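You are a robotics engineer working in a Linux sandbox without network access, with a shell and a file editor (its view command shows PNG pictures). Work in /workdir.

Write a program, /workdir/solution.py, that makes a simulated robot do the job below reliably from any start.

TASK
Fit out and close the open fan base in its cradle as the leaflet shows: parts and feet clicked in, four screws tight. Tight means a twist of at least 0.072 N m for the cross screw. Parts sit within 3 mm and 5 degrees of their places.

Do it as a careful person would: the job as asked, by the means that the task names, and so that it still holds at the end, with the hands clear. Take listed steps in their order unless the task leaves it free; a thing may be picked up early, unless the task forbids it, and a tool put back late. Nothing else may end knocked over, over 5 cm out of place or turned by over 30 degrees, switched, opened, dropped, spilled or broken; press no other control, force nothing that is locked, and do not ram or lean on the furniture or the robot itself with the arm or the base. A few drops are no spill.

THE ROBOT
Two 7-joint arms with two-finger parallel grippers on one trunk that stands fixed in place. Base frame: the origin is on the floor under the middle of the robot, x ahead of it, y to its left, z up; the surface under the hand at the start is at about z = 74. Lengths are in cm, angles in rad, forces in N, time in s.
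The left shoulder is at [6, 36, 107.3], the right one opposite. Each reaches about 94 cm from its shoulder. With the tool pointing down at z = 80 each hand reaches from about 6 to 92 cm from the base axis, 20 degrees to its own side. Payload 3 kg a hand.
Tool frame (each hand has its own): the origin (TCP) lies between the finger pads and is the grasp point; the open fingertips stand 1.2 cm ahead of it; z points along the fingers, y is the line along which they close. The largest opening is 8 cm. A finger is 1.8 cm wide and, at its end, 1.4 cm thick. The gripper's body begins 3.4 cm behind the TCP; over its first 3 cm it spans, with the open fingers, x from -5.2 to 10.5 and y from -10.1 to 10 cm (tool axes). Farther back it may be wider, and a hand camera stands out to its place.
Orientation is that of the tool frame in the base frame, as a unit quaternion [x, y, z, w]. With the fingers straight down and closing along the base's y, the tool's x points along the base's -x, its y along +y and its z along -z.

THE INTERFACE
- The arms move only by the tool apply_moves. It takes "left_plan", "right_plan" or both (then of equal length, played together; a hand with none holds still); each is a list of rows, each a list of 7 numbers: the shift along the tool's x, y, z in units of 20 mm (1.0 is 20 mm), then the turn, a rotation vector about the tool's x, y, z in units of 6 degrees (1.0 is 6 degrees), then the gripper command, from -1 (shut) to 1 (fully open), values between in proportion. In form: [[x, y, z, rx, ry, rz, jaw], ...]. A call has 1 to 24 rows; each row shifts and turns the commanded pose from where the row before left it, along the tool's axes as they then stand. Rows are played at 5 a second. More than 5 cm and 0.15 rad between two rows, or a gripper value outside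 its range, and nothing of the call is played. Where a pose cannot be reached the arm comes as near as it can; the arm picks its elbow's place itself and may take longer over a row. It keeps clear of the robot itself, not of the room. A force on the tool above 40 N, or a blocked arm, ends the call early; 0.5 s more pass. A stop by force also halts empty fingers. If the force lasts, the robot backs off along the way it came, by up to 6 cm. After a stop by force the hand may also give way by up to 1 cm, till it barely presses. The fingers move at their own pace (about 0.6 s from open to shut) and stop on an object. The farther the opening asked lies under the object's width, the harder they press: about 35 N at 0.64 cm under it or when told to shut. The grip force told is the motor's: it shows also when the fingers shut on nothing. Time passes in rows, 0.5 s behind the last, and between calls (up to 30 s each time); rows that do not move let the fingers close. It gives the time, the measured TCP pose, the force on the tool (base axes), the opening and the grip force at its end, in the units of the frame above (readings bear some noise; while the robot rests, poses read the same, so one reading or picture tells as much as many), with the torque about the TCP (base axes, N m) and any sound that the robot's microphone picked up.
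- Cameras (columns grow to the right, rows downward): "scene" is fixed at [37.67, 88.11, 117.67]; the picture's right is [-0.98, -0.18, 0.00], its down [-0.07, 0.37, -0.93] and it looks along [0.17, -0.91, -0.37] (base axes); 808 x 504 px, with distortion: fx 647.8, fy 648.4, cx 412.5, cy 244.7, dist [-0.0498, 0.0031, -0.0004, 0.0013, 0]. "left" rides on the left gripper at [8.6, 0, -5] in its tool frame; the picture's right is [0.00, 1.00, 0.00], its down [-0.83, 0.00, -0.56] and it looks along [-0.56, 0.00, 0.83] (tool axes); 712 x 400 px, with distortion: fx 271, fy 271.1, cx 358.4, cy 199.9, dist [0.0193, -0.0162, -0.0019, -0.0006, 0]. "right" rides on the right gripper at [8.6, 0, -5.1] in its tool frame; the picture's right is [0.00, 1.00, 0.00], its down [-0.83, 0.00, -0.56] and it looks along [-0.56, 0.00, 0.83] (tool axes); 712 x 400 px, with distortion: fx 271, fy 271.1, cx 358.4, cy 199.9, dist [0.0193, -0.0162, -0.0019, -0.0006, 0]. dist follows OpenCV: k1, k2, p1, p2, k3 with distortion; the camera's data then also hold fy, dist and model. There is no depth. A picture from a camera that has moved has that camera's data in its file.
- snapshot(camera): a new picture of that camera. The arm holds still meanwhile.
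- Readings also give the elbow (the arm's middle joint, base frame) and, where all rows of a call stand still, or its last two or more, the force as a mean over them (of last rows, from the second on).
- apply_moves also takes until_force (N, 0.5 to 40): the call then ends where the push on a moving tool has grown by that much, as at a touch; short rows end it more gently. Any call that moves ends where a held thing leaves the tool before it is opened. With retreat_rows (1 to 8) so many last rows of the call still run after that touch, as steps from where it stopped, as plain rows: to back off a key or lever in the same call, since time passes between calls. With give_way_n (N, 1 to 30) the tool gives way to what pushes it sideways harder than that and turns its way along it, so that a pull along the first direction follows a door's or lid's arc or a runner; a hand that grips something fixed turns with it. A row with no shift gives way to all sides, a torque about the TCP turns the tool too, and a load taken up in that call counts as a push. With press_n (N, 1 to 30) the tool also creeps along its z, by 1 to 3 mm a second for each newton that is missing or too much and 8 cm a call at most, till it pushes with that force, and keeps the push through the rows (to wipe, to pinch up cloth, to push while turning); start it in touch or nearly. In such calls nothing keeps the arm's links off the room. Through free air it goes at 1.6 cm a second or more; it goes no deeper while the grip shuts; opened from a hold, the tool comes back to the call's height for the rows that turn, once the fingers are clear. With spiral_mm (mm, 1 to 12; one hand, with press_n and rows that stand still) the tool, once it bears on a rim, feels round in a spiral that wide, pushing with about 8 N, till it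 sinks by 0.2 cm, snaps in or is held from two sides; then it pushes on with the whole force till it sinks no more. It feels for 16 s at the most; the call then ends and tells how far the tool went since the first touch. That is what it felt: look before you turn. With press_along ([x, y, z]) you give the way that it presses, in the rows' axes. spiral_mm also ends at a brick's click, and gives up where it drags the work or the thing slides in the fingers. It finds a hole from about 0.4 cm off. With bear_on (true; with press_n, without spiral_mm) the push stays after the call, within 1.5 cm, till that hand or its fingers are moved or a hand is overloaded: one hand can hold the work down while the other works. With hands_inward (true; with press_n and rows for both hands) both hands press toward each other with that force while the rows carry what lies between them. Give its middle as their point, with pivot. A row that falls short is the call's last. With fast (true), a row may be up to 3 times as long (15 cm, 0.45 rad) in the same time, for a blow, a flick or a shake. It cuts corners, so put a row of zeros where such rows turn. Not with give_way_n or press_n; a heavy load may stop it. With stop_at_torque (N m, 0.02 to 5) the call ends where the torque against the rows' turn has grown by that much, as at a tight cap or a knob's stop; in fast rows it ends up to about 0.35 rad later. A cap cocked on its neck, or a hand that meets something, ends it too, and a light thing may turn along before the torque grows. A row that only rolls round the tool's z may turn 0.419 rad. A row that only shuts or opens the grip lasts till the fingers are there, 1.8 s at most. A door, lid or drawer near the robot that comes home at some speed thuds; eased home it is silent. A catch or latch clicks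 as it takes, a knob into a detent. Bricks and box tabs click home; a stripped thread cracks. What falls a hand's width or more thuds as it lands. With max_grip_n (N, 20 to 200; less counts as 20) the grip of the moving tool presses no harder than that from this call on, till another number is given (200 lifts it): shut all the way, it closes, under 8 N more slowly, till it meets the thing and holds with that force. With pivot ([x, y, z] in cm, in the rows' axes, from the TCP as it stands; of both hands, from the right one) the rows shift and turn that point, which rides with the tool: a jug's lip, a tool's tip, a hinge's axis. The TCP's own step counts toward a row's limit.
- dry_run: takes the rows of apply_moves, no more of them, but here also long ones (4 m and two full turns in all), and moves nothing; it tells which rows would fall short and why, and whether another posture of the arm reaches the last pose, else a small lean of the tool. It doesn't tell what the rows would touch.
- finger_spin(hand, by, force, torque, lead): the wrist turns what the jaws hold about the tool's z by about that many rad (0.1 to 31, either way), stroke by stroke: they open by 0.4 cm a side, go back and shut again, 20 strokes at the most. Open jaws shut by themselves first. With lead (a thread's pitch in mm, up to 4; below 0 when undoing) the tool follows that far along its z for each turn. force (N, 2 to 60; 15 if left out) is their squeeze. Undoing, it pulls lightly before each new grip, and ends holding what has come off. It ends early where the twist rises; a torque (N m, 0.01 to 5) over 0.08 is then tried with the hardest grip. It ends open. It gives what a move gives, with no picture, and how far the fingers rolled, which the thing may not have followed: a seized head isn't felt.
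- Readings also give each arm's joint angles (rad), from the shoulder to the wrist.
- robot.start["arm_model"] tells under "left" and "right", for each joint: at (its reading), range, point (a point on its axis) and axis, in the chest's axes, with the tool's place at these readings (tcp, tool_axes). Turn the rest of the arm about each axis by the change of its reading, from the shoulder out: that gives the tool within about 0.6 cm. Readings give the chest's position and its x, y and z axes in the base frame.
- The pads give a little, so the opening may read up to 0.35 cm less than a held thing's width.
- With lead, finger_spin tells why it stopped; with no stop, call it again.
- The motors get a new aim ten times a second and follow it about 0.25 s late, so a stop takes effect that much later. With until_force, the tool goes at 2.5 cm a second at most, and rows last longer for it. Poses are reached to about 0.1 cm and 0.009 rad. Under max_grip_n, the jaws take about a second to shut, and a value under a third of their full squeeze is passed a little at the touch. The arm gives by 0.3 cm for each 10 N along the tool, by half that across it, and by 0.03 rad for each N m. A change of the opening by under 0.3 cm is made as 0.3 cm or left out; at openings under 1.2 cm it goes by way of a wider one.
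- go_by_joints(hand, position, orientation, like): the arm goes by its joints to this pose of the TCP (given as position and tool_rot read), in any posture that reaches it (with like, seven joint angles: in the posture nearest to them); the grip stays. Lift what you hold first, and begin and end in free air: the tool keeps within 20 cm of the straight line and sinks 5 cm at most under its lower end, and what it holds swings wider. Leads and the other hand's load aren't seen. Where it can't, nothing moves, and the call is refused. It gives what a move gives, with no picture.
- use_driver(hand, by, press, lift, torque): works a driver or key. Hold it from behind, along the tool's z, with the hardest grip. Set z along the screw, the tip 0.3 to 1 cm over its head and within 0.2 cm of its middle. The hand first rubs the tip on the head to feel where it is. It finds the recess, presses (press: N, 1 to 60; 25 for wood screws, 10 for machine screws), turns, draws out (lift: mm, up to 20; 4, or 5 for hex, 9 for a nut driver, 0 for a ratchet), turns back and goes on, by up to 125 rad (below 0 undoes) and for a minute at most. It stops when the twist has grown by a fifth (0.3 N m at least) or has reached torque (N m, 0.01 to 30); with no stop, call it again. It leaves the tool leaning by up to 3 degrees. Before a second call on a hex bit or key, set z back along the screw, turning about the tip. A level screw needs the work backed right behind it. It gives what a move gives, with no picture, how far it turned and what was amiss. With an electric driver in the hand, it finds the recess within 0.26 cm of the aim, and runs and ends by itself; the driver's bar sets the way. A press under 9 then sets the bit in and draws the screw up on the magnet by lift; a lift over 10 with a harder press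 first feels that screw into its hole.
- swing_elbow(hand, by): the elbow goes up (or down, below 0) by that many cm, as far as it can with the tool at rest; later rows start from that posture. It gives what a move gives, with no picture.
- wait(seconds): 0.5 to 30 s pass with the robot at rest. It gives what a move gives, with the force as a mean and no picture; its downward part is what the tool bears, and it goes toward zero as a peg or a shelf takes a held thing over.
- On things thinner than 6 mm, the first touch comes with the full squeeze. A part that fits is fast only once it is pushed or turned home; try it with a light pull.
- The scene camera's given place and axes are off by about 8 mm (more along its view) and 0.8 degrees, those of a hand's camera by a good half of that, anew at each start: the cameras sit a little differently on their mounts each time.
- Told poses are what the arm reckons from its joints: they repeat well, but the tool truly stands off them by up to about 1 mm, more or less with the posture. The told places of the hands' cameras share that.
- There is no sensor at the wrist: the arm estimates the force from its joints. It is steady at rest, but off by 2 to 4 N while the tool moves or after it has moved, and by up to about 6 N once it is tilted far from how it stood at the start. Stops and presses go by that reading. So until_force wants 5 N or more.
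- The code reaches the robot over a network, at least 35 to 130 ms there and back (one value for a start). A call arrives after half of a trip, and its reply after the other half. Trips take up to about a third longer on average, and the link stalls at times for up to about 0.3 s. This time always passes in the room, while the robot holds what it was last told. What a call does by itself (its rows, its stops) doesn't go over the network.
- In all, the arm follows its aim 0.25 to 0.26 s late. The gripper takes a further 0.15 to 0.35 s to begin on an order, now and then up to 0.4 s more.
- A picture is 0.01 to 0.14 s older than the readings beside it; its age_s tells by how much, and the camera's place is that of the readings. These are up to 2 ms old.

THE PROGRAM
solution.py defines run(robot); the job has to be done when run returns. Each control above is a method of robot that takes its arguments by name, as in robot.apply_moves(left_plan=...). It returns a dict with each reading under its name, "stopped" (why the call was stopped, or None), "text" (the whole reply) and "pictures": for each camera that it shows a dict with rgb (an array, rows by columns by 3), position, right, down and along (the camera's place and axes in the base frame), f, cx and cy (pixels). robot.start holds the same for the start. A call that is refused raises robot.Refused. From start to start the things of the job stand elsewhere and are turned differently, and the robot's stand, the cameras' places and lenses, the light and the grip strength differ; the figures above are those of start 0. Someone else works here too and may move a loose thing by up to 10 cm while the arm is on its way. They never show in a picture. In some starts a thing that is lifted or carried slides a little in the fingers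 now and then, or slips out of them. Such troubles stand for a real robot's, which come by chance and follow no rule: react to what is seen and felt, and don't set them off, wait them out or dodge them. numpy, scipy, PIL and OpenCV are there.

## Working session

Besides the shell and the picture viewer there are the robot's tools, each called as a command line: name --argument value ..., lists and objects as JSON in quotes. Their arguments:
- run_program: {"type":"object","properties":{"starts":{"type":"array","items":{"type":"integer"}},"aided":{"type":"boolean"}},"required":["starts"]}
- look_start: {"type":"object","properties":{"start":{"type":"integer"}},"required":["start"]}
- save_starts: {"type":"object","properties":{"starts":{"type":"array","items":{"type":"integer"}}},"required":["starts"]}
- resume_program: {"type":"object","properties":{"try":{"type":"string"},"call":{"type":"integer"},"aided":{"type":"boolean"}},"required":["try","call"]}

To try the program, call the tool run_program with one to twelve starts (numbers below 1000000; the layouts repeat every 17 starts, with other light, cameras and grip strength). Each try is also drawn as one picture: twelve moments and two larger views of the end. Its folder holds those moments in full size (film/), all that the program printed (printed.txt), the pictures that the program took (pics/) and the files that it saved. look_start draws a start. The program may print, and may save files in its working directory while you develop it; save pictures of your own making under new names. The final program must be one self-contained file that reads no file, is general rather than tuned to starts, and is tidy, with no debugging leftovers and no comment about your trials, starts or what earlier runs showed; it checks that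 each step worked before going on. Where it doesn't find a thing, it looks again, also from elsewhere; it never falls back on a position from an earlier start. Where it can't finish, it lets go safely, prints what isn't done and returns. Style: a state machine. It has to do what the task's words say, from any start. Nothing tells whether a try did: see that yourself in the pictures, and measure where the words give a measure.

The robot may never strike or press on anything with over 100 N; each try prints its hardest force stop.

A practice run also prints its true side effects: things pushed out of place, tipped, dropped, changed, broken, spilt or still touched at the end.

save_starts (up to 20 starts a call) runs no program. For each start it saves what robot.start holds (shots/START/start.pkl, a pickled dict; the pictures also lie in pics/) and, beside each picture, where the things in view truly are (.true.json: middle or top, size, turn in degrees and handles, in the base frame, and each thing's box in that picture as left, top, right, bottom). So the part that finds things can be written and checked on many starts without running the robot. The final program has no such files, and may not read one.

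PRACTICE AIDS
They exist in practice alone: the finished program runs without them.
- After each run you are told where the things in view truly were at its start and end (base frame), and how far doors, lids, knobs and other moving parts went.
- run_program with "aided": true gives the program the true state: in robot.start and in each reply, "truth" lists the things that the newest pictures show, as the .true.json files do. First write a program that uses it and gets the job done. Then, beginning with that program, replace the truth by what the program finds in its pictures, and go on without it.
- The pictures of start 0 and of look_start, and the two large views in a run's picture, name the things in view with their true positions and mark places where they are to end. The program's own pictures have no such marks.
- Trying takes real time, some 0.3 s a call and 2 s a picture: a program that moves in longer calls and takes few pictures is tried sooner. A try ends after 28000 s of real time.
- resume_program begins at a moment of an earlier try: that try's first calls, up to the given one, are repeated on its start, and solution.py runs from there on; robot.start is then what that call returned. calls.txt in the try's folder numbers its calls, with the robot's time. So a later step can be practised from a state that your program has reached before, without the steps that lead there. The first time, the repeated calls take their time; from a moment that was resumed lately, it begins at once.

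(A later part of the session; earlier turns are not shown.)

```bash
cd /workdir/dev/src; cat 30_arm.py 40_plan.py
```

```text
# ---------------------------------------------------------------------------------- moving

def hand_rot(angles):
    """The tool's axes for (yaw, pitch, roll). All zero: fingers down, camera toward the robot.

    A positive pitch lowers the camera's side of the hand.
    """
    turn = Rotation.from_euler('ZYX', np.asarray(angles, float) * [1, -1, 1], degrees=True)
    return turn.as_matrix() * [-1, 1, -1]


def hand_angles(R, near_yaw):
    a = Rotation.from_matrix(R * [-1, 1, -1]).as_euler('ZYX', degrees=True) * [1, -1, 1]
    a[..., 0] = near_yaw + wrap(a[..., 0] - near_yaw)
    return a


def finger_points(width):
    """Points on the fingers' outside, in the tool frame."""
    across = span(-0.9, 0.9, 0.6)
    one = np.vstack([lattice(across, span(0, 1.45, 0.5), [1.2]), lattice([-0.9, 0.9], [0, 1.5], [0.4, -0.6]),
                     lattice([-1, 0, 1], [2.1], [-1.6]), lattice([-1, 0, 1], [2.7], [-2.8])]) + [0, width / 2, 0]
    return np.vstack([one, one * [1, -1, 1]])


PADS = np.array([0, 0, 0.3])                                       # the middle between the pads
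STROKE = 264                                                       # how far the wrist turns a screw at one go
HAND_POINTS = np.vstack([
    lattice([-1.8, 0, 1.8], span(-10.1, 10.1, 1.5), [-3.4]),       # palm
    lattice([-3.2, 3.2], span(-10.1, 10.1, 3), [-8]),
    lattice([-3.4, -5.3], [-2, 0, 2], [-4.4]),                     # box behind the palm
    lattice([4, 6.5], [-2.3, 0, 2.3], [-5]),                       # camera on its bracket
    lattice([8.5, 10.5], [-2.3, 0, 2.3], [-3.5]),
    lattice([11.8], [-2.3, 2.3], [-5.6]),
    ring(4.6, -12, 8), ring(6, -18, 8), ring(6, -26, 8)])          # wrist


class Ground:
    """Heights of all that stands on the bench, on a grid round the cradle."""
    CELL = 0.1
    CORNER = np.array([-45.0, -75.0])
    SIZE = (950, 1350)
    MARGINS = (0.1, 0.5, 1.2)

    def __init__(self, cradle, closed=False, solids=()):
        self.to_cradle = cradle.inv()
        heights = np.full(self.SIZE, TABLE, np.float32)
        x = self.CORNER[0] + self.CELL * np.arange(self.SIZE[0])[:, None]
        y = self.CORNER[1] + self.CELL * np.arange(self.SIZE[1])[None, :]
        for edge, low, high in LEAFLETS:
            heights += np.clip((x - edge) * 1.5, 0, 28) * ((low < y) & (y < high))
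        self.paint(heights, FIXTURES + [PLATE_EDGE + PLATE_TOP * UP if closed else HOLLOW])
        solids = sorted(map(self.to_cradle, solids), key=lambda points: points[:, 2].max())
        heights = np.maximum(heights, self.paint(np.zeros_like(heights), solids))
        sizes = [2 * round(m / self.CELL) + 1 for m in self.MARGINS]
        self.maps = [cv2.dilate(heights, cv2.getStructuringElement(cv2.MORPH_ELLIPSE, (n, n))) for n in sizes]

    def paint(self, heights, solids):
        for points in solids:
            hull = cv2.convexHull(np.round((points[:, 1::-1] - self.CORNER[::-1]) / self.CELL).astype(np.int32))
            cv2.fillConvexPoly(heights, hull, float(points[:, 2].max()))
        return heights

    def gap(self, points, margin=0):
        """How high the points are above what is under them, widened by one of the MARGINS."""
        cell = np.round((self.to_cradle(points)[..., :2] - self.CORNER) / self.CELL).astype(int)
        cell = np.clip(cell, 0, np.array(self.SIZE) - 1)
        return points[..., 2] - self.maps[margin][cell[..., 0], cell[..., 1]]

    def clearance(self, points, pos, R, margin):
        return self.gap(points @ np.swapaxes(R, -1, -2) + pos[..., None, :], margin).min(-1)

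    def room(self, pos, angles, width, margin=0):
        """Free height under a hand; its body is given a wider berth than its fingers."""
        R = hand_rot(angles)
        return np.minimum(self.clearance(finger_points(width), pos, R, margin),
                          self.clearance(HAND_POINTS, pos, R, min(margin + 1, 2)) - 0.2)


class Arm:
    """One arm. It keeps the commanded pose, since the robot takes steps from that."""
    UPPER, FORE, WRIST, FLANGE = 32.66, 39.28, 8.8, 20.7
    REACH = 71.0

    def __init__(self, robot, side):
        self.robot, self.side = robot, side
        self.sign = 1 if side == 'left' else -1
        model = robot.start['arm_model'][side]
        self.shoulder = np.add(robot.start['chest position'], model['point'][0])
        self.twist_range = np.sort(self.sign * np.degrees(model['range'][6]))
        self.rest, self.other_rest = lattice([38], [50 * self.sign, -50 * self.sign], [108])
        self.reply = robot.start
        self.angles = np.zeros(3)
        self.jaw = 8.0
        self.parked = False
        self.heard = ''                        # the sounds since it last went to touch something
        self.cradle = None                     # the cradle's place as this arm reckons it
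        self.pick = None                       # its last grasp
        self.load = None                       # the thing in the hand, with its pose in the tool frame
        self.mount = Pose()                    # how the camera sits off its told place
        self.gain = np.ones(3, np.float32)     # the camera's colour balance
        self.skew = robot.start['pictures'][side]['position'] - self.tool(CAMERA.p)
        self.sync()

    def read(self, name):
        return np.array(self.reply[f'{self.side}_{name}'], float)

    @property
    def tool(self):
        return Pose(self.read('position'), Rotation.from_quat(self.read('tool_rot')).as_matrix())

    @property
    def width(self):
        return float(self.read('width'))

    def sync(self):
        self.pos, self.angles = self.tool.p, hand_angles(self.tool.R, self.angles[0])

    def posture(self, pos, angles):
        """Spare reach (cm), spare turn of the last joint, wrist bend and wrist centre."""
        R = hand_rot(angles)
        z = R[..., 2]
        flange = pos - self.FLANGE * z
        forearm = unit((flange - self.shoulder) * [1, 1, 0])
        for _ in range(3):
            back = -unit(forearm - z * dot(forearm, z)[..., None])
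            wrist = flange + self.WRIST * back
            line = wrist - self.shoulder
            length = np.linalg.norm(line, axis=-1)
            cosine = (length ** 2 + self.FORE ** 2 - self.UPPER ** 2) / (2 * length * self.FORE)
            slope = np.arcsin(line[..., 2] / length) - np.arccos(np.clip(cosine, -1, 1)) - 0.212
            forearm = unit(line * [1, 1, 0]) * np.cos(slope)[..., None] + UP * np.sin(slope)[..., None]
        rough = np.asarray(angles)[..., 0] - heading(line)
        twist = rough + wrap(np.degrees(np.arctan2(dot(back, R[..., 1]), dot(back, R[..., 0]))) - rough)
        spare = np.minimum(twist - self.twist_range[0], self.twist_range[1] - twist)
        bend = np.degrees(np.arccos(np.clip(dot(forearm, z), -1, 1)))
        downward = dot(unit(np.cross(forearm, z)), unit(np.cross(UP, forearm))) > -0.45
        return np.minimum(self.REACH - length, length - 24), spare, np.where(downward, bend, -bend), wrist

    def reaches(self, pos, angles, spare_turn=8):
        reach, turn, bend, wrist = self.posture(pos, angles)
        clear = np.minimum(apart(pos, self.other_rest), apart(wrist, self.other_rest)) > 28
        return (reach > 0) & (turn > spare_turn) & (bend > 10) & (wrist[..., 2] > TABLE + 11) & clear

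    def unwound(self, pos, angles):
        """The same orientation, with the yaw counted so that the last joint can take it."""
        middle = heading(pos - self.shoulder) + self.twist_range.mean()
        angles = np.array(angles, float)
        angles[..., 0] = middle + wrap(angles[..., 0] - middle)
        return angles

    def placing(self, tip):
        """The pose of the hand that brings the lower tip of its load to a pose."""
        tool = tip @ (self.load.pose @ Pose(self.load.shape.tip)).inv()
        return tool.p, self.unwound(tool.p, hand_angles(tool.R, 0))

    @property
    def tip(self):
        return self.tool(self.load.pose(self.load.shape.tip))

    def tip_is_at(self, height):
        self.load.pose = self.load.pose.moved(self.tool.R[2] * (height - self.tip[2]))

    @property
    def lean(self):
        return lean_of(self.load.pose)

    def play(self, rows, **options):
        """Plays rows of (shift in cm, turn in degrees, opening in cm). True if none was cut short."""
        rows = np.array(rows, float) / [2, 2, 2, 6, 6, 6, 4] - [0, 0, 0, 0, 0, 0, 1]
        for first in range(0, len(rows), 24):
            plan = {self.side + '_plan': rows[first:first + 24].tolist()}
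            self.reply = self.robot.apply_moves(**plan, **options)
            self.heard += ''.join(line for line in self.reply['text'].splitlines() if 'heard' in line)
            if self.load and ('left the tool' in (self.reply['stopped'] or '') or self.width < 0.25):
                self.sync()
                raise Slip(f'the {self.load.shape.name} slipped from the fingers')
            if self.reply['stopped'] or 'out of reach' in self.reply['text']:
                return False
        return True

    def rows(self, path, step=4.5):
        """Rows that lead through the poses (position, angles) of a path."""
        rows, last = [], np.r_[self.pos, self.angles]
        for pos, angles in path:
            goal = np.r_[pos, angles]
            count = max(np.linalg.norm(goal[:3] - last[:3]) / step, np.linalg.norm(goal[3:] - last[3:]) / 8, 1)
            poses = np.linspace(last, goal, int(np.ceil(count)) + 1)
            R = hand_rot(poses[:, 3:])
            shifts = np.einsum('nij,ni->nj', R[:-1], np.diff(poses[:, :3], axis=0))
            turns = Rotation.from_matrix(R[:-1].transpose(0, 2, 1) @ R[1:]).as_rotvec(degrees=True)
            rows += [[*shift, *turn, self.jaw] for shift, turn in zip(shifts, turns)]
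            last = goal
        return rows

    def follow(self, path, step=4.5, opening=0.0):
        """Goes along a path, or back again if stopped. The fingers take a new opening between its first and last leg."""
        rows = self.rows(path, step)
        if opening and opening != self.jaw:
            first, last = len(self.rows(path[:1], step)), len(self.rows(path[:-1], step))
            rows[last:last] = [[0] * 7] * (first + 6 - last)
            rows[first:] = [row[:6] + [opening] for row in rows[first:]]
            self.jaw = opening
        if not self.play(rows):
            why, way = self.reply['stopped'] or 'out of reach', [(self.pos, self.angles), *path]
            self.sync()
            done = np.argmin([np.linalg.norm(np.r_[pos - self.pos, (angles - self.angles) / 3]) for pos, angles in way])
            self.play(self.rows(way[:max(done, 1)][::-1], step))
            self.sync()
            raise Trouble(f'the {self.side} arm stopped: {why}')
        self.pos, self.angles = (np.array(v, float) for v in path[-1])

    def go(self, pos, angles=None, step=4.5):
        self.follow([(pos, self.angles if angles is None else angles)], step)

    def rise(self, height, step=4.5):
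        """Goes straight up, and takes up the commanded pose anew if pressing has shifted it."""
        self.go(self.pos + height * UP, step=step)
        off = Rotation.from_matrix(self.tool.R.T @ hand_rot(self.angles)).magnitude()
        if np.linalg.norm(self.tool.p - self.pos) > 0.2 or off > 0.012:
            self.sync()

    def settle(self, pos, angles):
        """Goes to a pose nearby, and mends what the arm misses it by."""
        for _ in range(4):
            self.go(pos, angles, step=1.0)
            off = Rotation.from_matrix(self.tool.R.T @ hand_rot(angles)).magnitude()
            if np.linalg.norm(self.tool.p - pos) < 0.05 and off < 0.004:
                return
            self.sync()

    def touch(self, depth, force=6):
        """Goes down till it meets something, by some depth at most. True if it did."""
        goal, self.heard = self.pos - depth * UP, ''
        self.play(self.rows([(goal, self.angles)], step=0.15), until_force=force)
        self.pos = goal
        if self.reply['stopped']:
            self.sync()
        return bool(self.reply['stopped'])

    def press(self, force, count, turn=(0, 0, 0), **options):
        """Presses straight down through some rows that may turn the tool."""
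        self.play([[0, 0, 0, *turn, self.jaw]] * count, press_n=force, press_along=(-self.tool.R[2]).tolist(), **options)
        self.sync()

    @property
    def clicked(self):
        return 'snap' in self.heard or 'click' in self.heard

    def push_home(self):
        """Presses the load into its seat and eases off again."""
        for force in (26, 30):
            self.press(force, 8)
            if self.clicked:
                break
        self.press(3, 4)

    def roll(self, turn):
        """Turns the upright hand about its own axis, clockwise as seen from above. True if it got there."""
        steps = np.diff(span(0, turn, 22.1))
        self.angles = self.angles - [turn / 2, 0, 0]
        if not len(steps) or self.play([[0, 0, 0, 0, 0, step, self.jaw] for step in steps]):
            self.angles = self.angles - [turn / 2, 0, 0]
            return True
        self.sync()
        return False

    def stroke(self, yaw):
        """From a yaw on, turns the screw between the fingertips by one stroke. True if they kept hold of it."""
        if not self.roll(self.angles[0] - yaw):
            return False
        self.grip(0.0)
        held = 0.65 < self.width < 1.0 and self.roll(STROKE)
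        self.grip(1.8)
        return held

    def grip(self, *openings):
        """Takes the fingers through some openings, one after the other."""
        self.jaw = openings[-1]
        self.play([[0, 0, 0, 0, 0, 0, opening] for opening in (*openings, self.jaw)])

    def release(self):
        """Opens the hand a little and lifts it clear. What pops out of its seat at that is pushed home again."""
        spare = 1.2 if self.load.shape is DRIVER else 0.6
        self.load, self.heard = None, ''
        self.grip(max(self.width + spare, 1.4))
        self.rise(3.2, step=1.0)
        if 'pop' in self.heard:
            self.grip(0.0)
            self.touch(3.2)
            self.push_home()
            self.rise(3.2, step=1.0)

    def raise_elbow(self):
        with contextlib.suppress(self.robot.Refused):
            self.reply = self.robot.swing_elbow(hand=self.side, by=30)
            self.sync()

    def route(self, ground, pos, angles, opening, via=()):
        """A path to a pose that arches over what is in the way and stays within reach. A load is kept low."""
        corners = np.array([self.pos, *via, pos], float)
        if self.load:
            corners[:, 2] = corners[:, 2].min()
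        lengths = np.r_[0, np.cumsum(np.linalg.norm(np.diff(corners, axis=0), axis=1) + 1e-6)]
        turn = np.subtract(angles, self.angles)
        t = np.linspace(0, 1, int(max(lengths[-1] / (2.5 if self.load else 4), np.linalg.norm(turn) / 7.5)) + 2)
        points = np.column_stack([np.interp(t * lengths[-1], lengths, c) for c in corners.T])
        points[[0, -1]] = self.pos, pos
        turns = self.angles + t[:, None] * turn
        inner = np.minimum(t, 1 - t)
        if abs(turn[0]) > 40:
            turns[:, 1:] *= np.clip(1 - inner / 0.35, 0, 1)[:, None]
        berth = np.clip(0.25 * lengths[-1] + 0.04 * np.abs(turn).sum(), 0.3, 1.6)
        for _ in range(3):
            needed = np.pad(points[:, 2] + berth - self.headroom(ground, points, turns, opening), 1, mode='edge')
            points[:, 2] = np.max([points[:, 2], needed[:-2], needed[1:-1], needed[2:]], axis=0)
            short = np.maximum(0, -self.posture(points, turns)[0]) * (inner > 0) * (apart(points, self.shoulder) > 50)
            points -= unit((points - self.shoulder) * [1, 1, 0]) * short[:, None]
        return list(zip(points, turns)) + [(pos, angles)]

    def headroom(self, ground, pos, angles, opening):
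        free = np.min([ground.room(pos, angles, width, 2) for width in span(self.width, opening or self.width, 3)], axis=0)
        if self.load:
            free = np.minimum(free, ground.clearance(self.load.pose(self.load.shape.points), pos, hand_rot(angles), 2))
        return free

    def shoot(self):
        return View(self.robot.snapshot(camera=self.side)['pictures'][self.side], self)


# ---------------------------------------------------------------------------------- planning

# Camera stations round the cradle: x, y, height above the bench, the hand's yaw and pitch.
TOURS = {'left': [(-22, 13, 27, 0, -15), (-12, 1, 22, 0, 0), (1, 2, 27, 55, -8),
                  (0, 13, 22, -90, -10), (16, 9, 23, -180, -25), (4, 0, 20, -180, -30)],
         'right': [(-22, -17, 27, 0, -15), (-12, -6, 22, 0, 0), (3, -14, 27, -65, -12),
                   (0, -17, 22, 90, -10), (16, -11, 23, 180, -25), (4, -4, 20, 180, -30)]}

# Where a thing stands in close looks: degrees right and down in the picture, and its distance.
CLOSE_LOOKS = np.array([(0, -23, 12), (30, 2, 14), (-30, 2, 14)], float)


def within_reach(arm, pos, angles):
    """The position, drawn toward the shoulder as far as need be."""
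    for _ in range(3):
        pos = pos - unit((pos - arm.shoulder) * [1, 1, 0]) * max(0, -arm.posture(pos, angles)[0])
    return pos


def station(arm, frame, x, y, height, yaw, pitch):
    angles = np.array([frame.yaw + yaw, pitch, 0])
    return within_reach(arm, frame([x, y, TABLE + height]) - hand_rot(angles) @ CAMERA.p, angles), angles


def sight_line(angles, right, down):
    """The direction in which the camera sees what stands so many degrees off the picture's middle."""
    return hand_rot(angles) @ CAMERA.R @ unit(np.r_[np.tan(np.radians([right, down])), 1])


def plan_looks(arm, ground, point, zoom, avoid_yaws):
    """Hand poses for close looks at a point from several sides: (cost, arm, positions, angles)."""
    angles = lattice(span(-240, 240, 15), [0, -15, -30], [0])
    rays = np.stack([sight_line(angles, right, down) for right, down, _ in CLOSE_LOOKS], axis=1)
    pos = point - rays * CLOSE_LOOKS[:, 2:] * zoom - hand_rot(angles)[:, None] @ CAMERA.p
    cost = np.abs(angles[:, 0] - arm.angles[0]) / 120 - angles[:, 1] / 30 + 1.5 * arm.parked
    for i in range(len(CLOSE_LOOKS)):
        for _ in range(3):
            back = np.maximum(0, 1 - ground.room(pos[:, i], angles, 8, 2)) / -rays[:, i, 2]
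            pos[:, i] -= rays[:, i] * back[:, None]
            cost += back / 3
        sight = point - rays[:, i, None] * span(2, 10, 0.5)[:, None]
        cost += 3 * (ground.gap(sight - UP, 1).min(1) < 0)
        cost[~arm.reaches(pos[:, i], angles) | (ground.room(pos[:, i], angles, 8, 2) < 0.5)] = np.inf
    for yaw in avoid_yaws:
        cost += 6 * (np.abs(wrap(angles[:, 0] - yaw)) < 80)
    best = cost.argmin()
    return cost[best], arm, pos[best], angles[best]



def detour(cradle, start, goal):
    """Corners of a way that keeps a load beside the cradle for as long as it can."""
    start, goal = cradle.inv()([start, goal])
    corners = lattice([-13, 13], [-18, 18, start[1], goal[1]], [start[2]])
    ways = [[]] + [[a] for a in corners] + [[a, b] for a in corners for b in corners]

    def cost(way):
        legs = np.linspace([start, *way], [*way, goal], 40)
        over = np.all(np.abs(legs[..., :2]) < (9.5, 15), axis=-1).mean(0)
        return apart(legs[0], legs[-1]) @ (1 + 3 * over) + 2 * len(way)
    return [cradle(corner) for corner in min(ways, key=cost)]
```

```bash
cd /workdir/dev/src; cat 42_grasp.py 50_hands.py
```

```text
# How a thing is taken: its widths in the fingers along its x and y, the line on it that the pads
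# should cover, the lowest that the fingers should reach on it, the hand's yaws against it, and the
# tilts at which it comes to rest when it is let go at up to some tilt.
Grip = collections.namedtuple('Grip', 'widths line floor spins rests')
ANY_SPIN, SQUARE = np.arange(0, 360, 15), np.arange(0, 360, 90)
LEVEL, CUBE = {1: 0, 180: 180}, {28: 0, 150: 90, 180: 180}
GRIPS = {CAPACITOR: Grip((1.92, 3.72), lattice([0], [0], span(-0.2, 0.6, 0.1)), 0.14, SQUARE, CUBE),
         SWITCH: Grip((2.94, 3.33), lattice([0], [0], span(-0.2, 1.0, 0.1)), 0.08, SQUARE, CUBE),
         TERMINAL: Grip((3.52, 1.93), lattice([0], [0], span(-0.2, 0.9, 0.1)), 0.15, SQUARE, CUBE),
         PLATE: Grip((2.8, 3.17), lattice([0], [0.45], span(0.2, 1.2, 0.1)), 0.2, [0, 180], LEVEL),
         FOOT: Grip((1.65, 1.65), lattice([0], [0], span(-0.4, 0.7, 0.1)), -0.3, ANY_SPIN, {1: 0, 44: 32, 125: 95, 180: 180}),
         SCREW: Grip((0.78, 0.78), lattice([0], [0], span(0.3, 0.75, 0.05)), 0.15, ANY_SPIN, {7: 0, 150: 80, 180: 180}),
         DRIVER: Grip((3.2, 3.2), lattice([0], [0], [6.3]), -10, ANY_SPIN, LEVEL)}
PAD_POINTS = lattice(span(-0.8, 0.8, 0.1), [0], span(0.3, 1.3, 0.05))

# A grasp. Hold is the thing's pose in the hand; spin and lean are the hand's yaw and pitch against the thing.
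Pick = collections.namedtuple('Pick', 'cost arm pos angles width opening hold spin lean')
# A grasp and where it leads: the spot, the thing's turn there, and the hand's pose.
Move = collections.namedtuple('Move', 'cost pick spot turn pos angles')


def pose_cost(arm, ground, pos, angles, opening):
    """How awkward hand poses are; infinite where the arm falls short or the hand has no room."""
    cost = np.full(len(pos), np.inf)
    fine = arm.reaches(pos, angles) & arm.reaches(pos + 3 * UP, angles)
    pos, angles = pos[fine], angles[fine]
    if fine.any():
        tight, near, wide = (ground.room(pos, angles, opening, margin) for margin in range(3))
        reach, turn, bend, _ = arm.posture(pos, angles)
        cost[fine] = (np.where(tight < 0.08, np.inf, 5 * np.maximum(0, 0.3 - tight)) + 1.5 * (near < 0.08) + 0.6 * (wide < 0.08)
                      + ramp(reach, 2, 0) + ramp(turn, 25, 8) + ramp(bend, 25, 10) + 2 * ramp(bend, 105, 150)
                      + np.abs(angles[:, 1]) / 25 + np.abs(angles[:, 2]) / 6)
    return cost


def plan_picks(arm, ground, thing, upright):
    """The best grasp for each way of setting the hand against the thing, the cheapest first."""
    grip = GRIPS[thing.shape]
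    middle = grip.line.mean(0)
    picks = []
    for lean in range(-180, 180, 3):
        R = thing.pose.R @ hand_rot(lattice(grip.spins, [lean], [0]))
        usable = np.flatnonzero((R[:, 2, 2] < -0.55) & (R[:, 2, 0] > -0.45) & (np.abs(R[:, 2, 1]) < 0.27))
        if not len(usable):
            continue
        axis = hand_rot([0, lean, 0])[2]
        line = PAD_POINTS[:, None] + (grip.line - middle)[:, 2:] * axis
        cover = ramp(np.minimum(0.875 - np.abs(line[..., 0]), 0.925 - np.abs(line[..., 2] - 0.275)), 0, 0.5).mean(1)
        lowest = middle[2] + (finger_points(0)[finger_points(0)[:, 2] > 0] @ axis).min() - PAD_POINTS @ axis
        merit = (5 * (1 - cover) + 12 * upright * np.maximum(0, grip.floor - lowest)
                 + 0.3 * np.abs(PAD_POINTS).sum(1) + np.where(cover < 0.25, np.inf, 0))
        pads, merit = PAD_POINTS[merit < np.inf], merit[merit < np.inf]
        for i in usable:
            pos = thing.pose(middle) - pads @ R[i].T
            angles = arm.unwound(pos[0], hand_angles(R[i], 0))
            if not arm.reaches(pos[len(pos) // 2], angles):
                continue
            width = grip.widths[int(grip.spins[i] % 180 == 0)]
            for spare, extra in ((1.2, 0), (0.6, 1.2)):
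                fingers = finger_points(width + spare)
                free = ground.clearance(fingers[np.abs(fingers[:, 0]) > 0.8], pos, R[i], 0)
                k = np.argmin(merit + np.where(free < 0.08, np.inf, 5 * np.maximum(0, 0.3 - free)))
                cost = merit[k] + extra + pose_cost(arm, ground, pos[[k]], angles[None], width + spare)[0]
                if cost < np.inf:
                    cost += abs(angles[0] - arm.angles[0]) / 300 + arm.parked
                    hold = Pose(pos[k], R[i]).inv() @ thing.pose
                    picks.append(Pick(cost, arm, pos[k], angles, width, width + spare, hold, grip.spins[i], lean))
    return sorted(picks, key=lambda pick: pick.cost)


def plan_scoops(arm, ground, thing):
    """Rough grasps from above for a thing that lies awkwardly; they only serve to move it."""
    corners = thing.pose(thing.shape.corners)
    options = lattice(span(0, 350, 10), [0, -15, -30, 15], [0, -12, 12], [0, -0.7, 0.7], [0, -0.2, 0.2])
    R = hand_rot(options[:, :3])
    local = corners @ R
    widths = np.ptp(local[..., 1], axis=1)
    middles = (local.min(1) + local.max(1)) / 2 + np.c_[options[:, 3:], np.full(len(R), -0.4)]
    picks = []
    for opening in np.arange(1.5, 6.1, 0.5):
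        fits = np.flatnonzero((opening > widths + 0.5) & (opening < widths + 1.5))
        if not len(fits):
            continue
        pos = np.einsum('nij,nj->ni', R[fits], middles[fits])
        angles = arm.unwound(pos, options[fits, :3])
        raised = np.maximum(0, 0.12 - ground.room(pos, angles, opening))
        pos[:, 2] += raised
        cost = (4 + pose_cost(arm, ground, pos, angles, opening) + 6 * raised + 3 * widths[fits] - 2 * opening
                + 2 * np.abs(options[fits, 3:]).sum(1) + arm.parked + np.where(raised > 0.3 + 0.4 * np.ptp(corners[:, 2]), np.inf, 0))
        k = cost.argmin()
        if cost[k] < np.inf:
            hold = Pose(pos[k], R[fits[k]]).inv() @ thing.pose
            picks.append(Pick(cost[k], arm, pos[k], angles[k], widths[fits[k]], opening, hold, 0, None))
    return picks


def plan_move(picks, ground, shape, spots, yaws=ANY_SPIN, most_lean=None):
    """The cheapest way to bring a thing's lower tip to one of the spots, or None.

    With most_lean it has to arrive upright; without, it is turned as far toward upright as may be.
    """
    best, tried = None, set()
    bounds, rests = np.array(list(GRIPS[shape].rests.items())).T
    for pick in sorted(picks, key=lambda pick: pick.cost):
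        way = pick.arm, pick.lean, GRIPS[shape].spins is ANY_SPIN or pick.spin
        if way in tried or (most_lean and abs(pick.lean) > most_lean) or (best and pick.cost > best.cost):
            continue
        tried.add(way)
        if pick.lean is None:
            pitches = pick.angles[1:2]
        else:
            pitches = [pick.lean] if most_lean else np.r_[span(-50, 24, 6), np.clip(pick.lean, -50, 24)]
        options = lattice(range(len(spots)), np.add(yaws, pick.spin), pitches, [0])
        index, R = options[:, 0].astype(int), hand_rot(options[:, 1:])
        pos = spots[index] - R @ pick.hold(shape.tip)
        pos[:, 2] = spots[index, 2] - (R[:, 2] @ pick.hold(shape.corners).T).min(1)
        angles = pick.arm.unwound(pos, options[:, 1:])
        tops = R @ pick.hold.R[:, 2]
        tilt = np.degrees(np.arccos(np.clip(tops[:, 2], -1, 1)))
        rest = rests[np.searchsorted(bounds, tilt)]
        cost = (pick.cost + pose_cost(pick.arm, ground, pos, angles, pick.width + 0.6) + index / 20
                + np.abs(angles[:, 0] - pick.angles[0]) / 300 + rest / 6 + np.abs(tilt - rest) / 15
                + abs(pick.lean or 0) / 60 + 3 * (rest > 0) * tops[:, 0])
        k = cost.argmin()
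        if cost[k] < (best.cost if best else np.inf):
            best = Move(cost[k], pick, spots[index[k]], R[k] @ pick.hold.R, pos[k], angles[k])
    return best


def free_spots(cradle, ground, thing):
    """Places on the bench with room all round, the handiest first."""
    spots = cradle(lattice(np.arange(-21, 22, 3), np.arange(-33, 27, 3), [TABLE]))
    around = np.vstack([ring(radius, 0, 24) for radius in span(0, thing.shape.radius + 4, 1.5)])
    crowding = np.mean(ground.gap(spots[:, None] + around, 2) < -0.05, axis=1)
    cost = 60 * crowding + apart(spots, thing.pose.p) / 25 + np.abs(spots[:, 1]) / 25 + np.maximum(spots[:, 0] - 43, 0) / 5
    return spots[np.argsort(cost)[:10]]


def plan_swivel(arm, cradle, ground, things, lean, bad_spots):
    """A spot and a yaw at which a wall stops the screwdriver's tip while the hand turns to another pitch."""
    options = []
    for rank, (x, y, toward) in enumerate(WALL_SPOTS):
        spot = cradle([x, y, TABLE])
        crowding = sum(thing.covers(spot, margin) for thing in things for margin in (1.3, 1.8, 2.5))
        crowding += sum(apart(spot, bad) < 1 for bad in bad_spots) / 2
        for aside in (0, -12, 12):
            yaw = cradle.yaw + toward + aside + 180 * (lean < arm.lean)
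            angles = arm.unwound(spot, lattice([yaw], span(arm.lean, lean, 15), [0]))
            cost = pose_cost(arm, ground, np.tile(spot + 19 * UP, (len(angles), 1)), angles, arm.width).mean()
            cost += rank / 12 + abs(aside) / 8 + 4 * crowding + abs(angles[0, 0] - arm.angles[0]) / 300
            options.append((cost, spot, angles[0, 0]))
    return min(options, key=lambda option: option[0])[1:]


# ---------------------------------------------------------------------------------- handling

NUDGES = np.vstack([np.zeros((2, 3)), ring(0.13, 0, 6)[[0, 3, 1, 4, 2, 5]], ring(0.25, 0, 2)])


class Bench:
    """What is known of the bench, and the ways of looking at and handling the things on it."""

    def __init__(self, robot):
        self.robot = robot
        self.arms = [Arm(robot, 'left'), Arm(robot, 'right')]
        self.cradle = self.base = None
        self.things = []                       # loose on the bench
        self.fitted = []                       # in the base, with poses in its frame
        self.lost = None                       # where a thing went missing
        self.blocker = None                    # a thing that has to be moved out of the way
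        self.doubted = []                      # things that may no longer be where they were seen
        self.misses = []                       # grasps that failed
        self.maps = {}

    @property
    def carrier(self):
        return next((arm for arm in self.arms if arm.load), None)

    def count(self, shape):
        return sum(thing.shape is shape for thing in self.fitted)

    def loose(self, shape):
        return [thing for thing in self.things if thing.shape is shape]

    def others(self, thing=None):
        """The other things, loose or fitted, but for the plate."""
        placed = [Thing(part.shape, self.base @ part.pose) for part in self.fitted]
        return [other for other in self.things + placed if other is not thing and other.shape is not PLATE]

    def free_holes(self, holes):
        free = [all(apart(part.pose.p, hole) > 1 for part in self.fitted) for hole in holes]
        return holes[free] + PLATE_TOP * UP

    def ground(self, things=None):
        things = self.things if things is None else things
        key = self.cradle, self.base, *(thing.pose for thing in things + self.fitted)
        if key not in self.maps:
            solids = [s for thing in things for s in thing.solids]
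            solids += [self.base(s) for part in self.fitted for s in part.solids]
            self.maps = dict(list(self.maps.items())[-3:])
            self.maps[key] = Ground(self.cradle, self.count(PLATE), solids)
        return self.maps[key]

    def ground_round(self, thing):
        return self.ground([other for other in self.things if other is not thing])

    def support(self, shape):
        """What a thing of this shape may lie on."""
        return self.ground([] if shape is PLATE else self.loose(PLATE))

    def park(self, arm):
        if not arm.parked:
            arm.follow(arm.route(self.ground(), arm.rest, np.zeros(3), arm.jaw))
            arm.raise_elbow()
            arm.parked = True

    def travel(self, arm, pos, angles, opening=0.0):
        """Only one arm is over the bench at a time."""
        self.park(self.arms[arm is self.arms[0]])
        arm.parked = False
        via = detour(self.cradle, arm.pos, pos) if arm.load and arm.load.shape.small else ()
        arm.follow(arm.route(self.ground(), pos, angles, opening, via), opening=opening)

    def look(self, arm, pos, angles):
        self.travel(arm, pos, angles, 0.0 if arm.load else 8.0)
        return arm.shoot()

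    def look_down_at(self, arm, point, angles, distance):
        pos = within_reach(arm, point - sight_line(angles, 0, -15) * distance - hand_rot(angles) @ CAMERA.p, angles)
        free = arm.headroom(self.ground(), pos, angles, 0.0 if arm.load else 8.0)
        return self.look(arm, pos + UP * max(0, 1 - free), angles)

    def look_closely(self, point, ground, zoom, used_yaws):
        """Pictures of a place from a side that has not been used yet; none if no hand gets there."""
        plans = [plan_looks(arm, ground, point, zoom, used_yaws) for arm in self.arms]
        cost, arm, stations, angles = min(plans, key=lambda plan: plan[0])
        used_yaws.append(angles[0])
        views = [self.look(arm, pos, angles) for pos in stations if cost < np.inf]
        for view in views:
            view.ground = ground
        return views

    def inspect(self, thing):
        """Measures a thing from close by, from a second side if need be. False if it is not there."""
        shape, yaws, first = thing.shape, [], None
        for _ in range(2):
            views = self.look_closely(thing.pose.p, self.ground_round(thing), 1 if shape.small else 1.7, yaws)
            if not views:
                break
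            seen = identify(shape, views, self.support(shape), thing.pose.p, self.others(thing))
            again = first and abs(wrap(yaws[1] - yaws[0])) > 50 and np.linalg.norm(first.pose.p - seen.pose.p) < 0.4
            if seen.score > SEEN or (again and seen.score + first.score > 0.7):
                thing.pose = Pose(seen.pose.p, rot('Z', seen.pose.yaw)) if seen.pose.tilt < 6 else seen.pose
                return True
            if seen.score < 0.3:
                break
            first = seen
        return False

    def confirm(self, thing):
        if not self.inspect(thing):
            self.things.remove(thing)
            self.lost = thing.pose.p
            raise Trouble(f'the {thing.shape.name} is not where it was')
        return thing

    def fetch(self, shape):
        """The handiest loose thing of a shape, freshly measured."""
        arm = min(self.arms, key=lambda arm: arm.parked)
        return self.confirm(min(self.loose(shape), key=lambda thing: thing.pose.tilt + apart(thing.pose.p, arm.shoulder)))

    def track_base(self, views):
        """The base has play in its cradle: finds it anew by its open holes. Gives how many were seen."""
        kind, holes = ('eye', self.free_holes(PLATE_HOLES)) if self.count(PLATE) else ('boss', BOSSES)
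        sightings = find_spots(views, kind, self.base, holes, 0.9)
        change, good = solve(lambda x: misses(sightings, slid(self.base, *x[:3]).moved(x[3] * UP)),
                             np.array([0.3, 0.3, 0.03, 0.02]))
        self.base = slid(self.base, *change[:3])
        return good

    def look_at_ends(self, arm, angles, reach, distance):
        ends = sorted(self.base([(0, reach, RIM_TOP), (0, -reach, RIM_TOP)]), key=lambda end: apart(end, arm.pos))
        return [self.look_down_at(arm, end, angles, distance) for end in ends]

    def measure_base(self, arm, angles):
        if not any(self.track_base(self.look_at_ends(arm, angles, 9.8, distance)) >= 3 for distance in (10.5, 14)):
            raise Trouble('the bosses of the base were not seen')

    def picks(self, thing, upright=True, arms=None):
        """The ways to take a thing. Those that are like a failed one cost more."""
        ground = self.ground_round(thing)
        return self.weighed([pick for arm in arms or self.arms for pick in plan_picks(arm, ground, thing, upright)])

    def weighed(self, picks):
        def alike(one, other):
            return apart(one.pos, other.pos) < 1.5 and abs(wrap(one.angles[0] - other.angles[0], 180)) < 35
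        return [pick._replace(cost=pick.cost + 3 * sum(alike(pick, miss) for miss in self.misses)) for pick in picks]

    def take(self, thing, pick):
        arm, shape, pose = pick.arm, thing.shape, thing.pose
        self.misses.append(pick)
        self.travel(arm, pick.pos + 2.5 * UP, pick.angles, pick.opening)
        view = arm.shoot()
        view.ground = self.ground_round(thing)
        if view.shows(pose(shape.points)).mean() > 0.6:
            seen = recheck(shape, [view], pose, (0.12, 0.12, 0.01, 0.05, 0.05, 0.5))
            if seen.score < 0.25:
                raise Trouble(f'the {shape.name} has moved')
            pose = seen.pose if seen.score > SEEN else pose
        tool = pose @ pick.hold.inv()
        arm.settle(tool.p + 2.5 * UP, hand_angles(tool.R, pick.angles[0]))
        if arm.touch(2.5, force=8) and arm.pos[2] > tool.p[2] + 0.3:
            self.doubted = [other for other in self.things if other is not thing and other.covers(pose.p, 13)]
            raise Trouble(f'the fingers met something on their way to the {shape.name}')
        off = tool.R.T @ (tool.p - arm.tool.p)
        arm.grip(max(pick.width + 0.3, 1.3), max(pick.width - 0.1, 1.3), 0.0)
        if arm.width < 0.3 or (pick.lean is not None and abs(arm.width - pick.width) > 0.15 + 0.06 * pick.width):
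            arm.grip(pick.opening)
            raise Trouble(f'the fingers did not get hold of the {shape.name}')
        self.misses.pop()
        self.things.remove(thing)
        arm.pick, arm.load = pick, Thing(shape, pick.hold.moved(off * [1, 0, 1]))
        arm.rise(1.5, step=0.5)

    def let_go(self, arm):
        self.things.append(Thing(arm.load.shape, arm.tool @ arm.load.pose))
        arm.release()

    def set_down(self, arm, pos, angles):
        """Lowers the load till it bears. A screwdriver that meets the bench tip first turns in the fingers."""
        lowest = (Pose(pos, hand_rot(angles)) @ arm.load.pose)(arm.load.shape.corners)[:, 2].min()
        height = 1.5 + max(0, TABLE - lowest)
        self.travel(arm, pos + height * UP, angles)
        arm.touch(height + 1.0, force=11 if arm.load.shape is DRIVER else 6)
        self.let_go(arm)

    def sight(self, arm, mouth, height, back):
        """A picture with the load held above and behind an opening."""
        pos, angles = arm.placing(mouth)
        pos = pos + rot('Z', angles[0]) @ [back, 0, height]
        return self.look(arm, pos + UP * max(0, 0.2 - self.ground().room(pos, angles, arm.width)), angles)

    def offer(self, arm, mouth, nudge=(0, 0, 0)):
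        """Lowers the load's tip into an opening till it touches. Gives how deep it went.

        The mouth is the pose of the tip at the opening's top.
        """
        pos, angles = arm.placing(mouth)
        arm.settle(pos + 0.35 * UP + rot('Z', angles[0]) @ nudge, angles)
        arm.touch(1.6)
        return mouth.p[2] - arm.tip[2]

    def plain_spots(self, hole, yaw, radius):
        """Spots round a hole, and how cluttered each is, with the strip behind it as a hand at some yaw sees it."""
        spots = hole + np.vstack([ring(distance, 0, 16) for distance in (1.5, 2.5, 3.5)])
        ahead = rot('Z', yaw)[:, 0]
        patches = spots[:, None] + np.vstack([ring(0.3, 0, 12), ring(radius, 0, 24), ring(0.6, 0, 6) + ahead,
                                              ring(0.6, 0, 6) + 2 * ahead])
        holes = np.vstack([self.base(PLATE_HOLES), self.cradle(SCREW_RACK), self.cradle(FOOT_RACK)])
        marred = (np.abs(self.ground().gap(patches)) > 0.05) | (apart(patches[:, :, None], holes).min(-1) < 0.7)
        return spots, marred.mean(1) + apart(spots, hole) / 100

    def probe(self, arm, mouth):
        """Learns how the load sits in the fingers: its tip touches a plain spot, and is then looked at against it."""
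        pos, angles = arm.placing(mouth)
        spots, clutter = self.plain_spots(mouth.p, angles[0], 0.5 + arm.load.shape.width / 2)
        places = pos + spots - mouth.p
        cost = clutter + ramp(self.ground().room(places, angles, arm.width, 1), 0.5, -0.5)
        self.travel(arm, places[cost.argmin()] + UP, angles)
        if not arm.touch(1.8, force=5):
            raise Trouble(f'the {arm.load.shape.name} sits too deep in the fingers')
        arm.tip_is_at(mouth.p[2])
        arm.rise(0.6)
        arm.load = follow_load(arm.load, arm.shoot(), height_known=True)

    def stick_in(self, arm, hole, turn, depth):
        """Puts a screw or a foot into a hole of the plate or the rack. A foot has to click."""
        in_plate = hole[2] > HOLDER_TOP

        def expected():
            return Pose((self.base if in_plate else arm.cradle)(hole), turn)
        for nudge in NUDGES:
            self.probe(arm, expected())
            view = self.sight(arm, expected(), 0.5, 0.55 + arm.load.shape.width / 2)
            if in_plate:
                self.track_base([view])
            seen = find_spot(view, 'eye' if in_plate else 'hole', Pose(), expected().p, 0.45)
            sunk = self.offer(arm, expected() if seen is None else Pose(seen, turn), nudge)
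            if sunk > depth and arm.load.shape is FOOT:
                arm.push_home()
            if arm.clicked or (sunk > depth and arm.load.shape is SCREW):
                return
            arm.rise(1.6)
        raise Trouble(f'the {arm.load.shape.name} did not go into its hole')

    def plan_racking(self, picks, ground, thing=None):
        """A way to stand a screw in a free hole of the rack, or None."""
        free = [hole for hole in self.cradle(SCREW_RACK)
                if all(apart(hole, other.pose.p) > (0.5 if other is thing else 2.5) for other in self.things)]
        return plan_move(picks, ground, SCREW, np.array(free) - 0.2 * UP, most_lean=66) if free else None

    def rack(self, move):
        hole = SCREW_RACK[apart(self.cradle(SCREW_RACK), move.spot).argmin()]
        self.stick_in(move.pick.arm, hole, move.turn, 0.15)
        self.things.append(Thing(SCREW, Pose(self.cradle(hole) + 0.1 * UP)))
        move.pick.arm.release()

    def shift(self, thing):
        """Moves a thing to where it is out of the way and easier to take, and turns it toward upright."""
        ground = self.ground_round(thing)
        move = self.plan_racking(self.picks(thing), ground, thing) if thing.shape is SCREW else None
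        if move:
            self.take(thing, move.pick)
            return self.rack(move)
        picks = self.picks(thing, thing.pose.tilt < 6)
        if thing.shape.small:
            picks += self.weighed([pick for arm in self.arms for pick in plan_scoops(arm, ground, thing)])
        move = plan_move(picks, ground, thing.shape, free_spots(self.cradle, ground, thing))
        if move:
            self.take(thing, move.pick)
            return self.set_down(move.pick.arm, move.pos, move.angles)
        self.blame_neighbour(thing)

    def blame_neighbour(self, thing):
        near = [other for other in self.things
                if other is not thing and other.shape.small and apart(other.pose.p, thing.pose.p) < 12]
        self.blocker = min(near, key=lambda other: apart(other.pose.p, thing.pose.p), default=None)
        raise Trouble(f'no hand can take the {thing.shape.name}')
```

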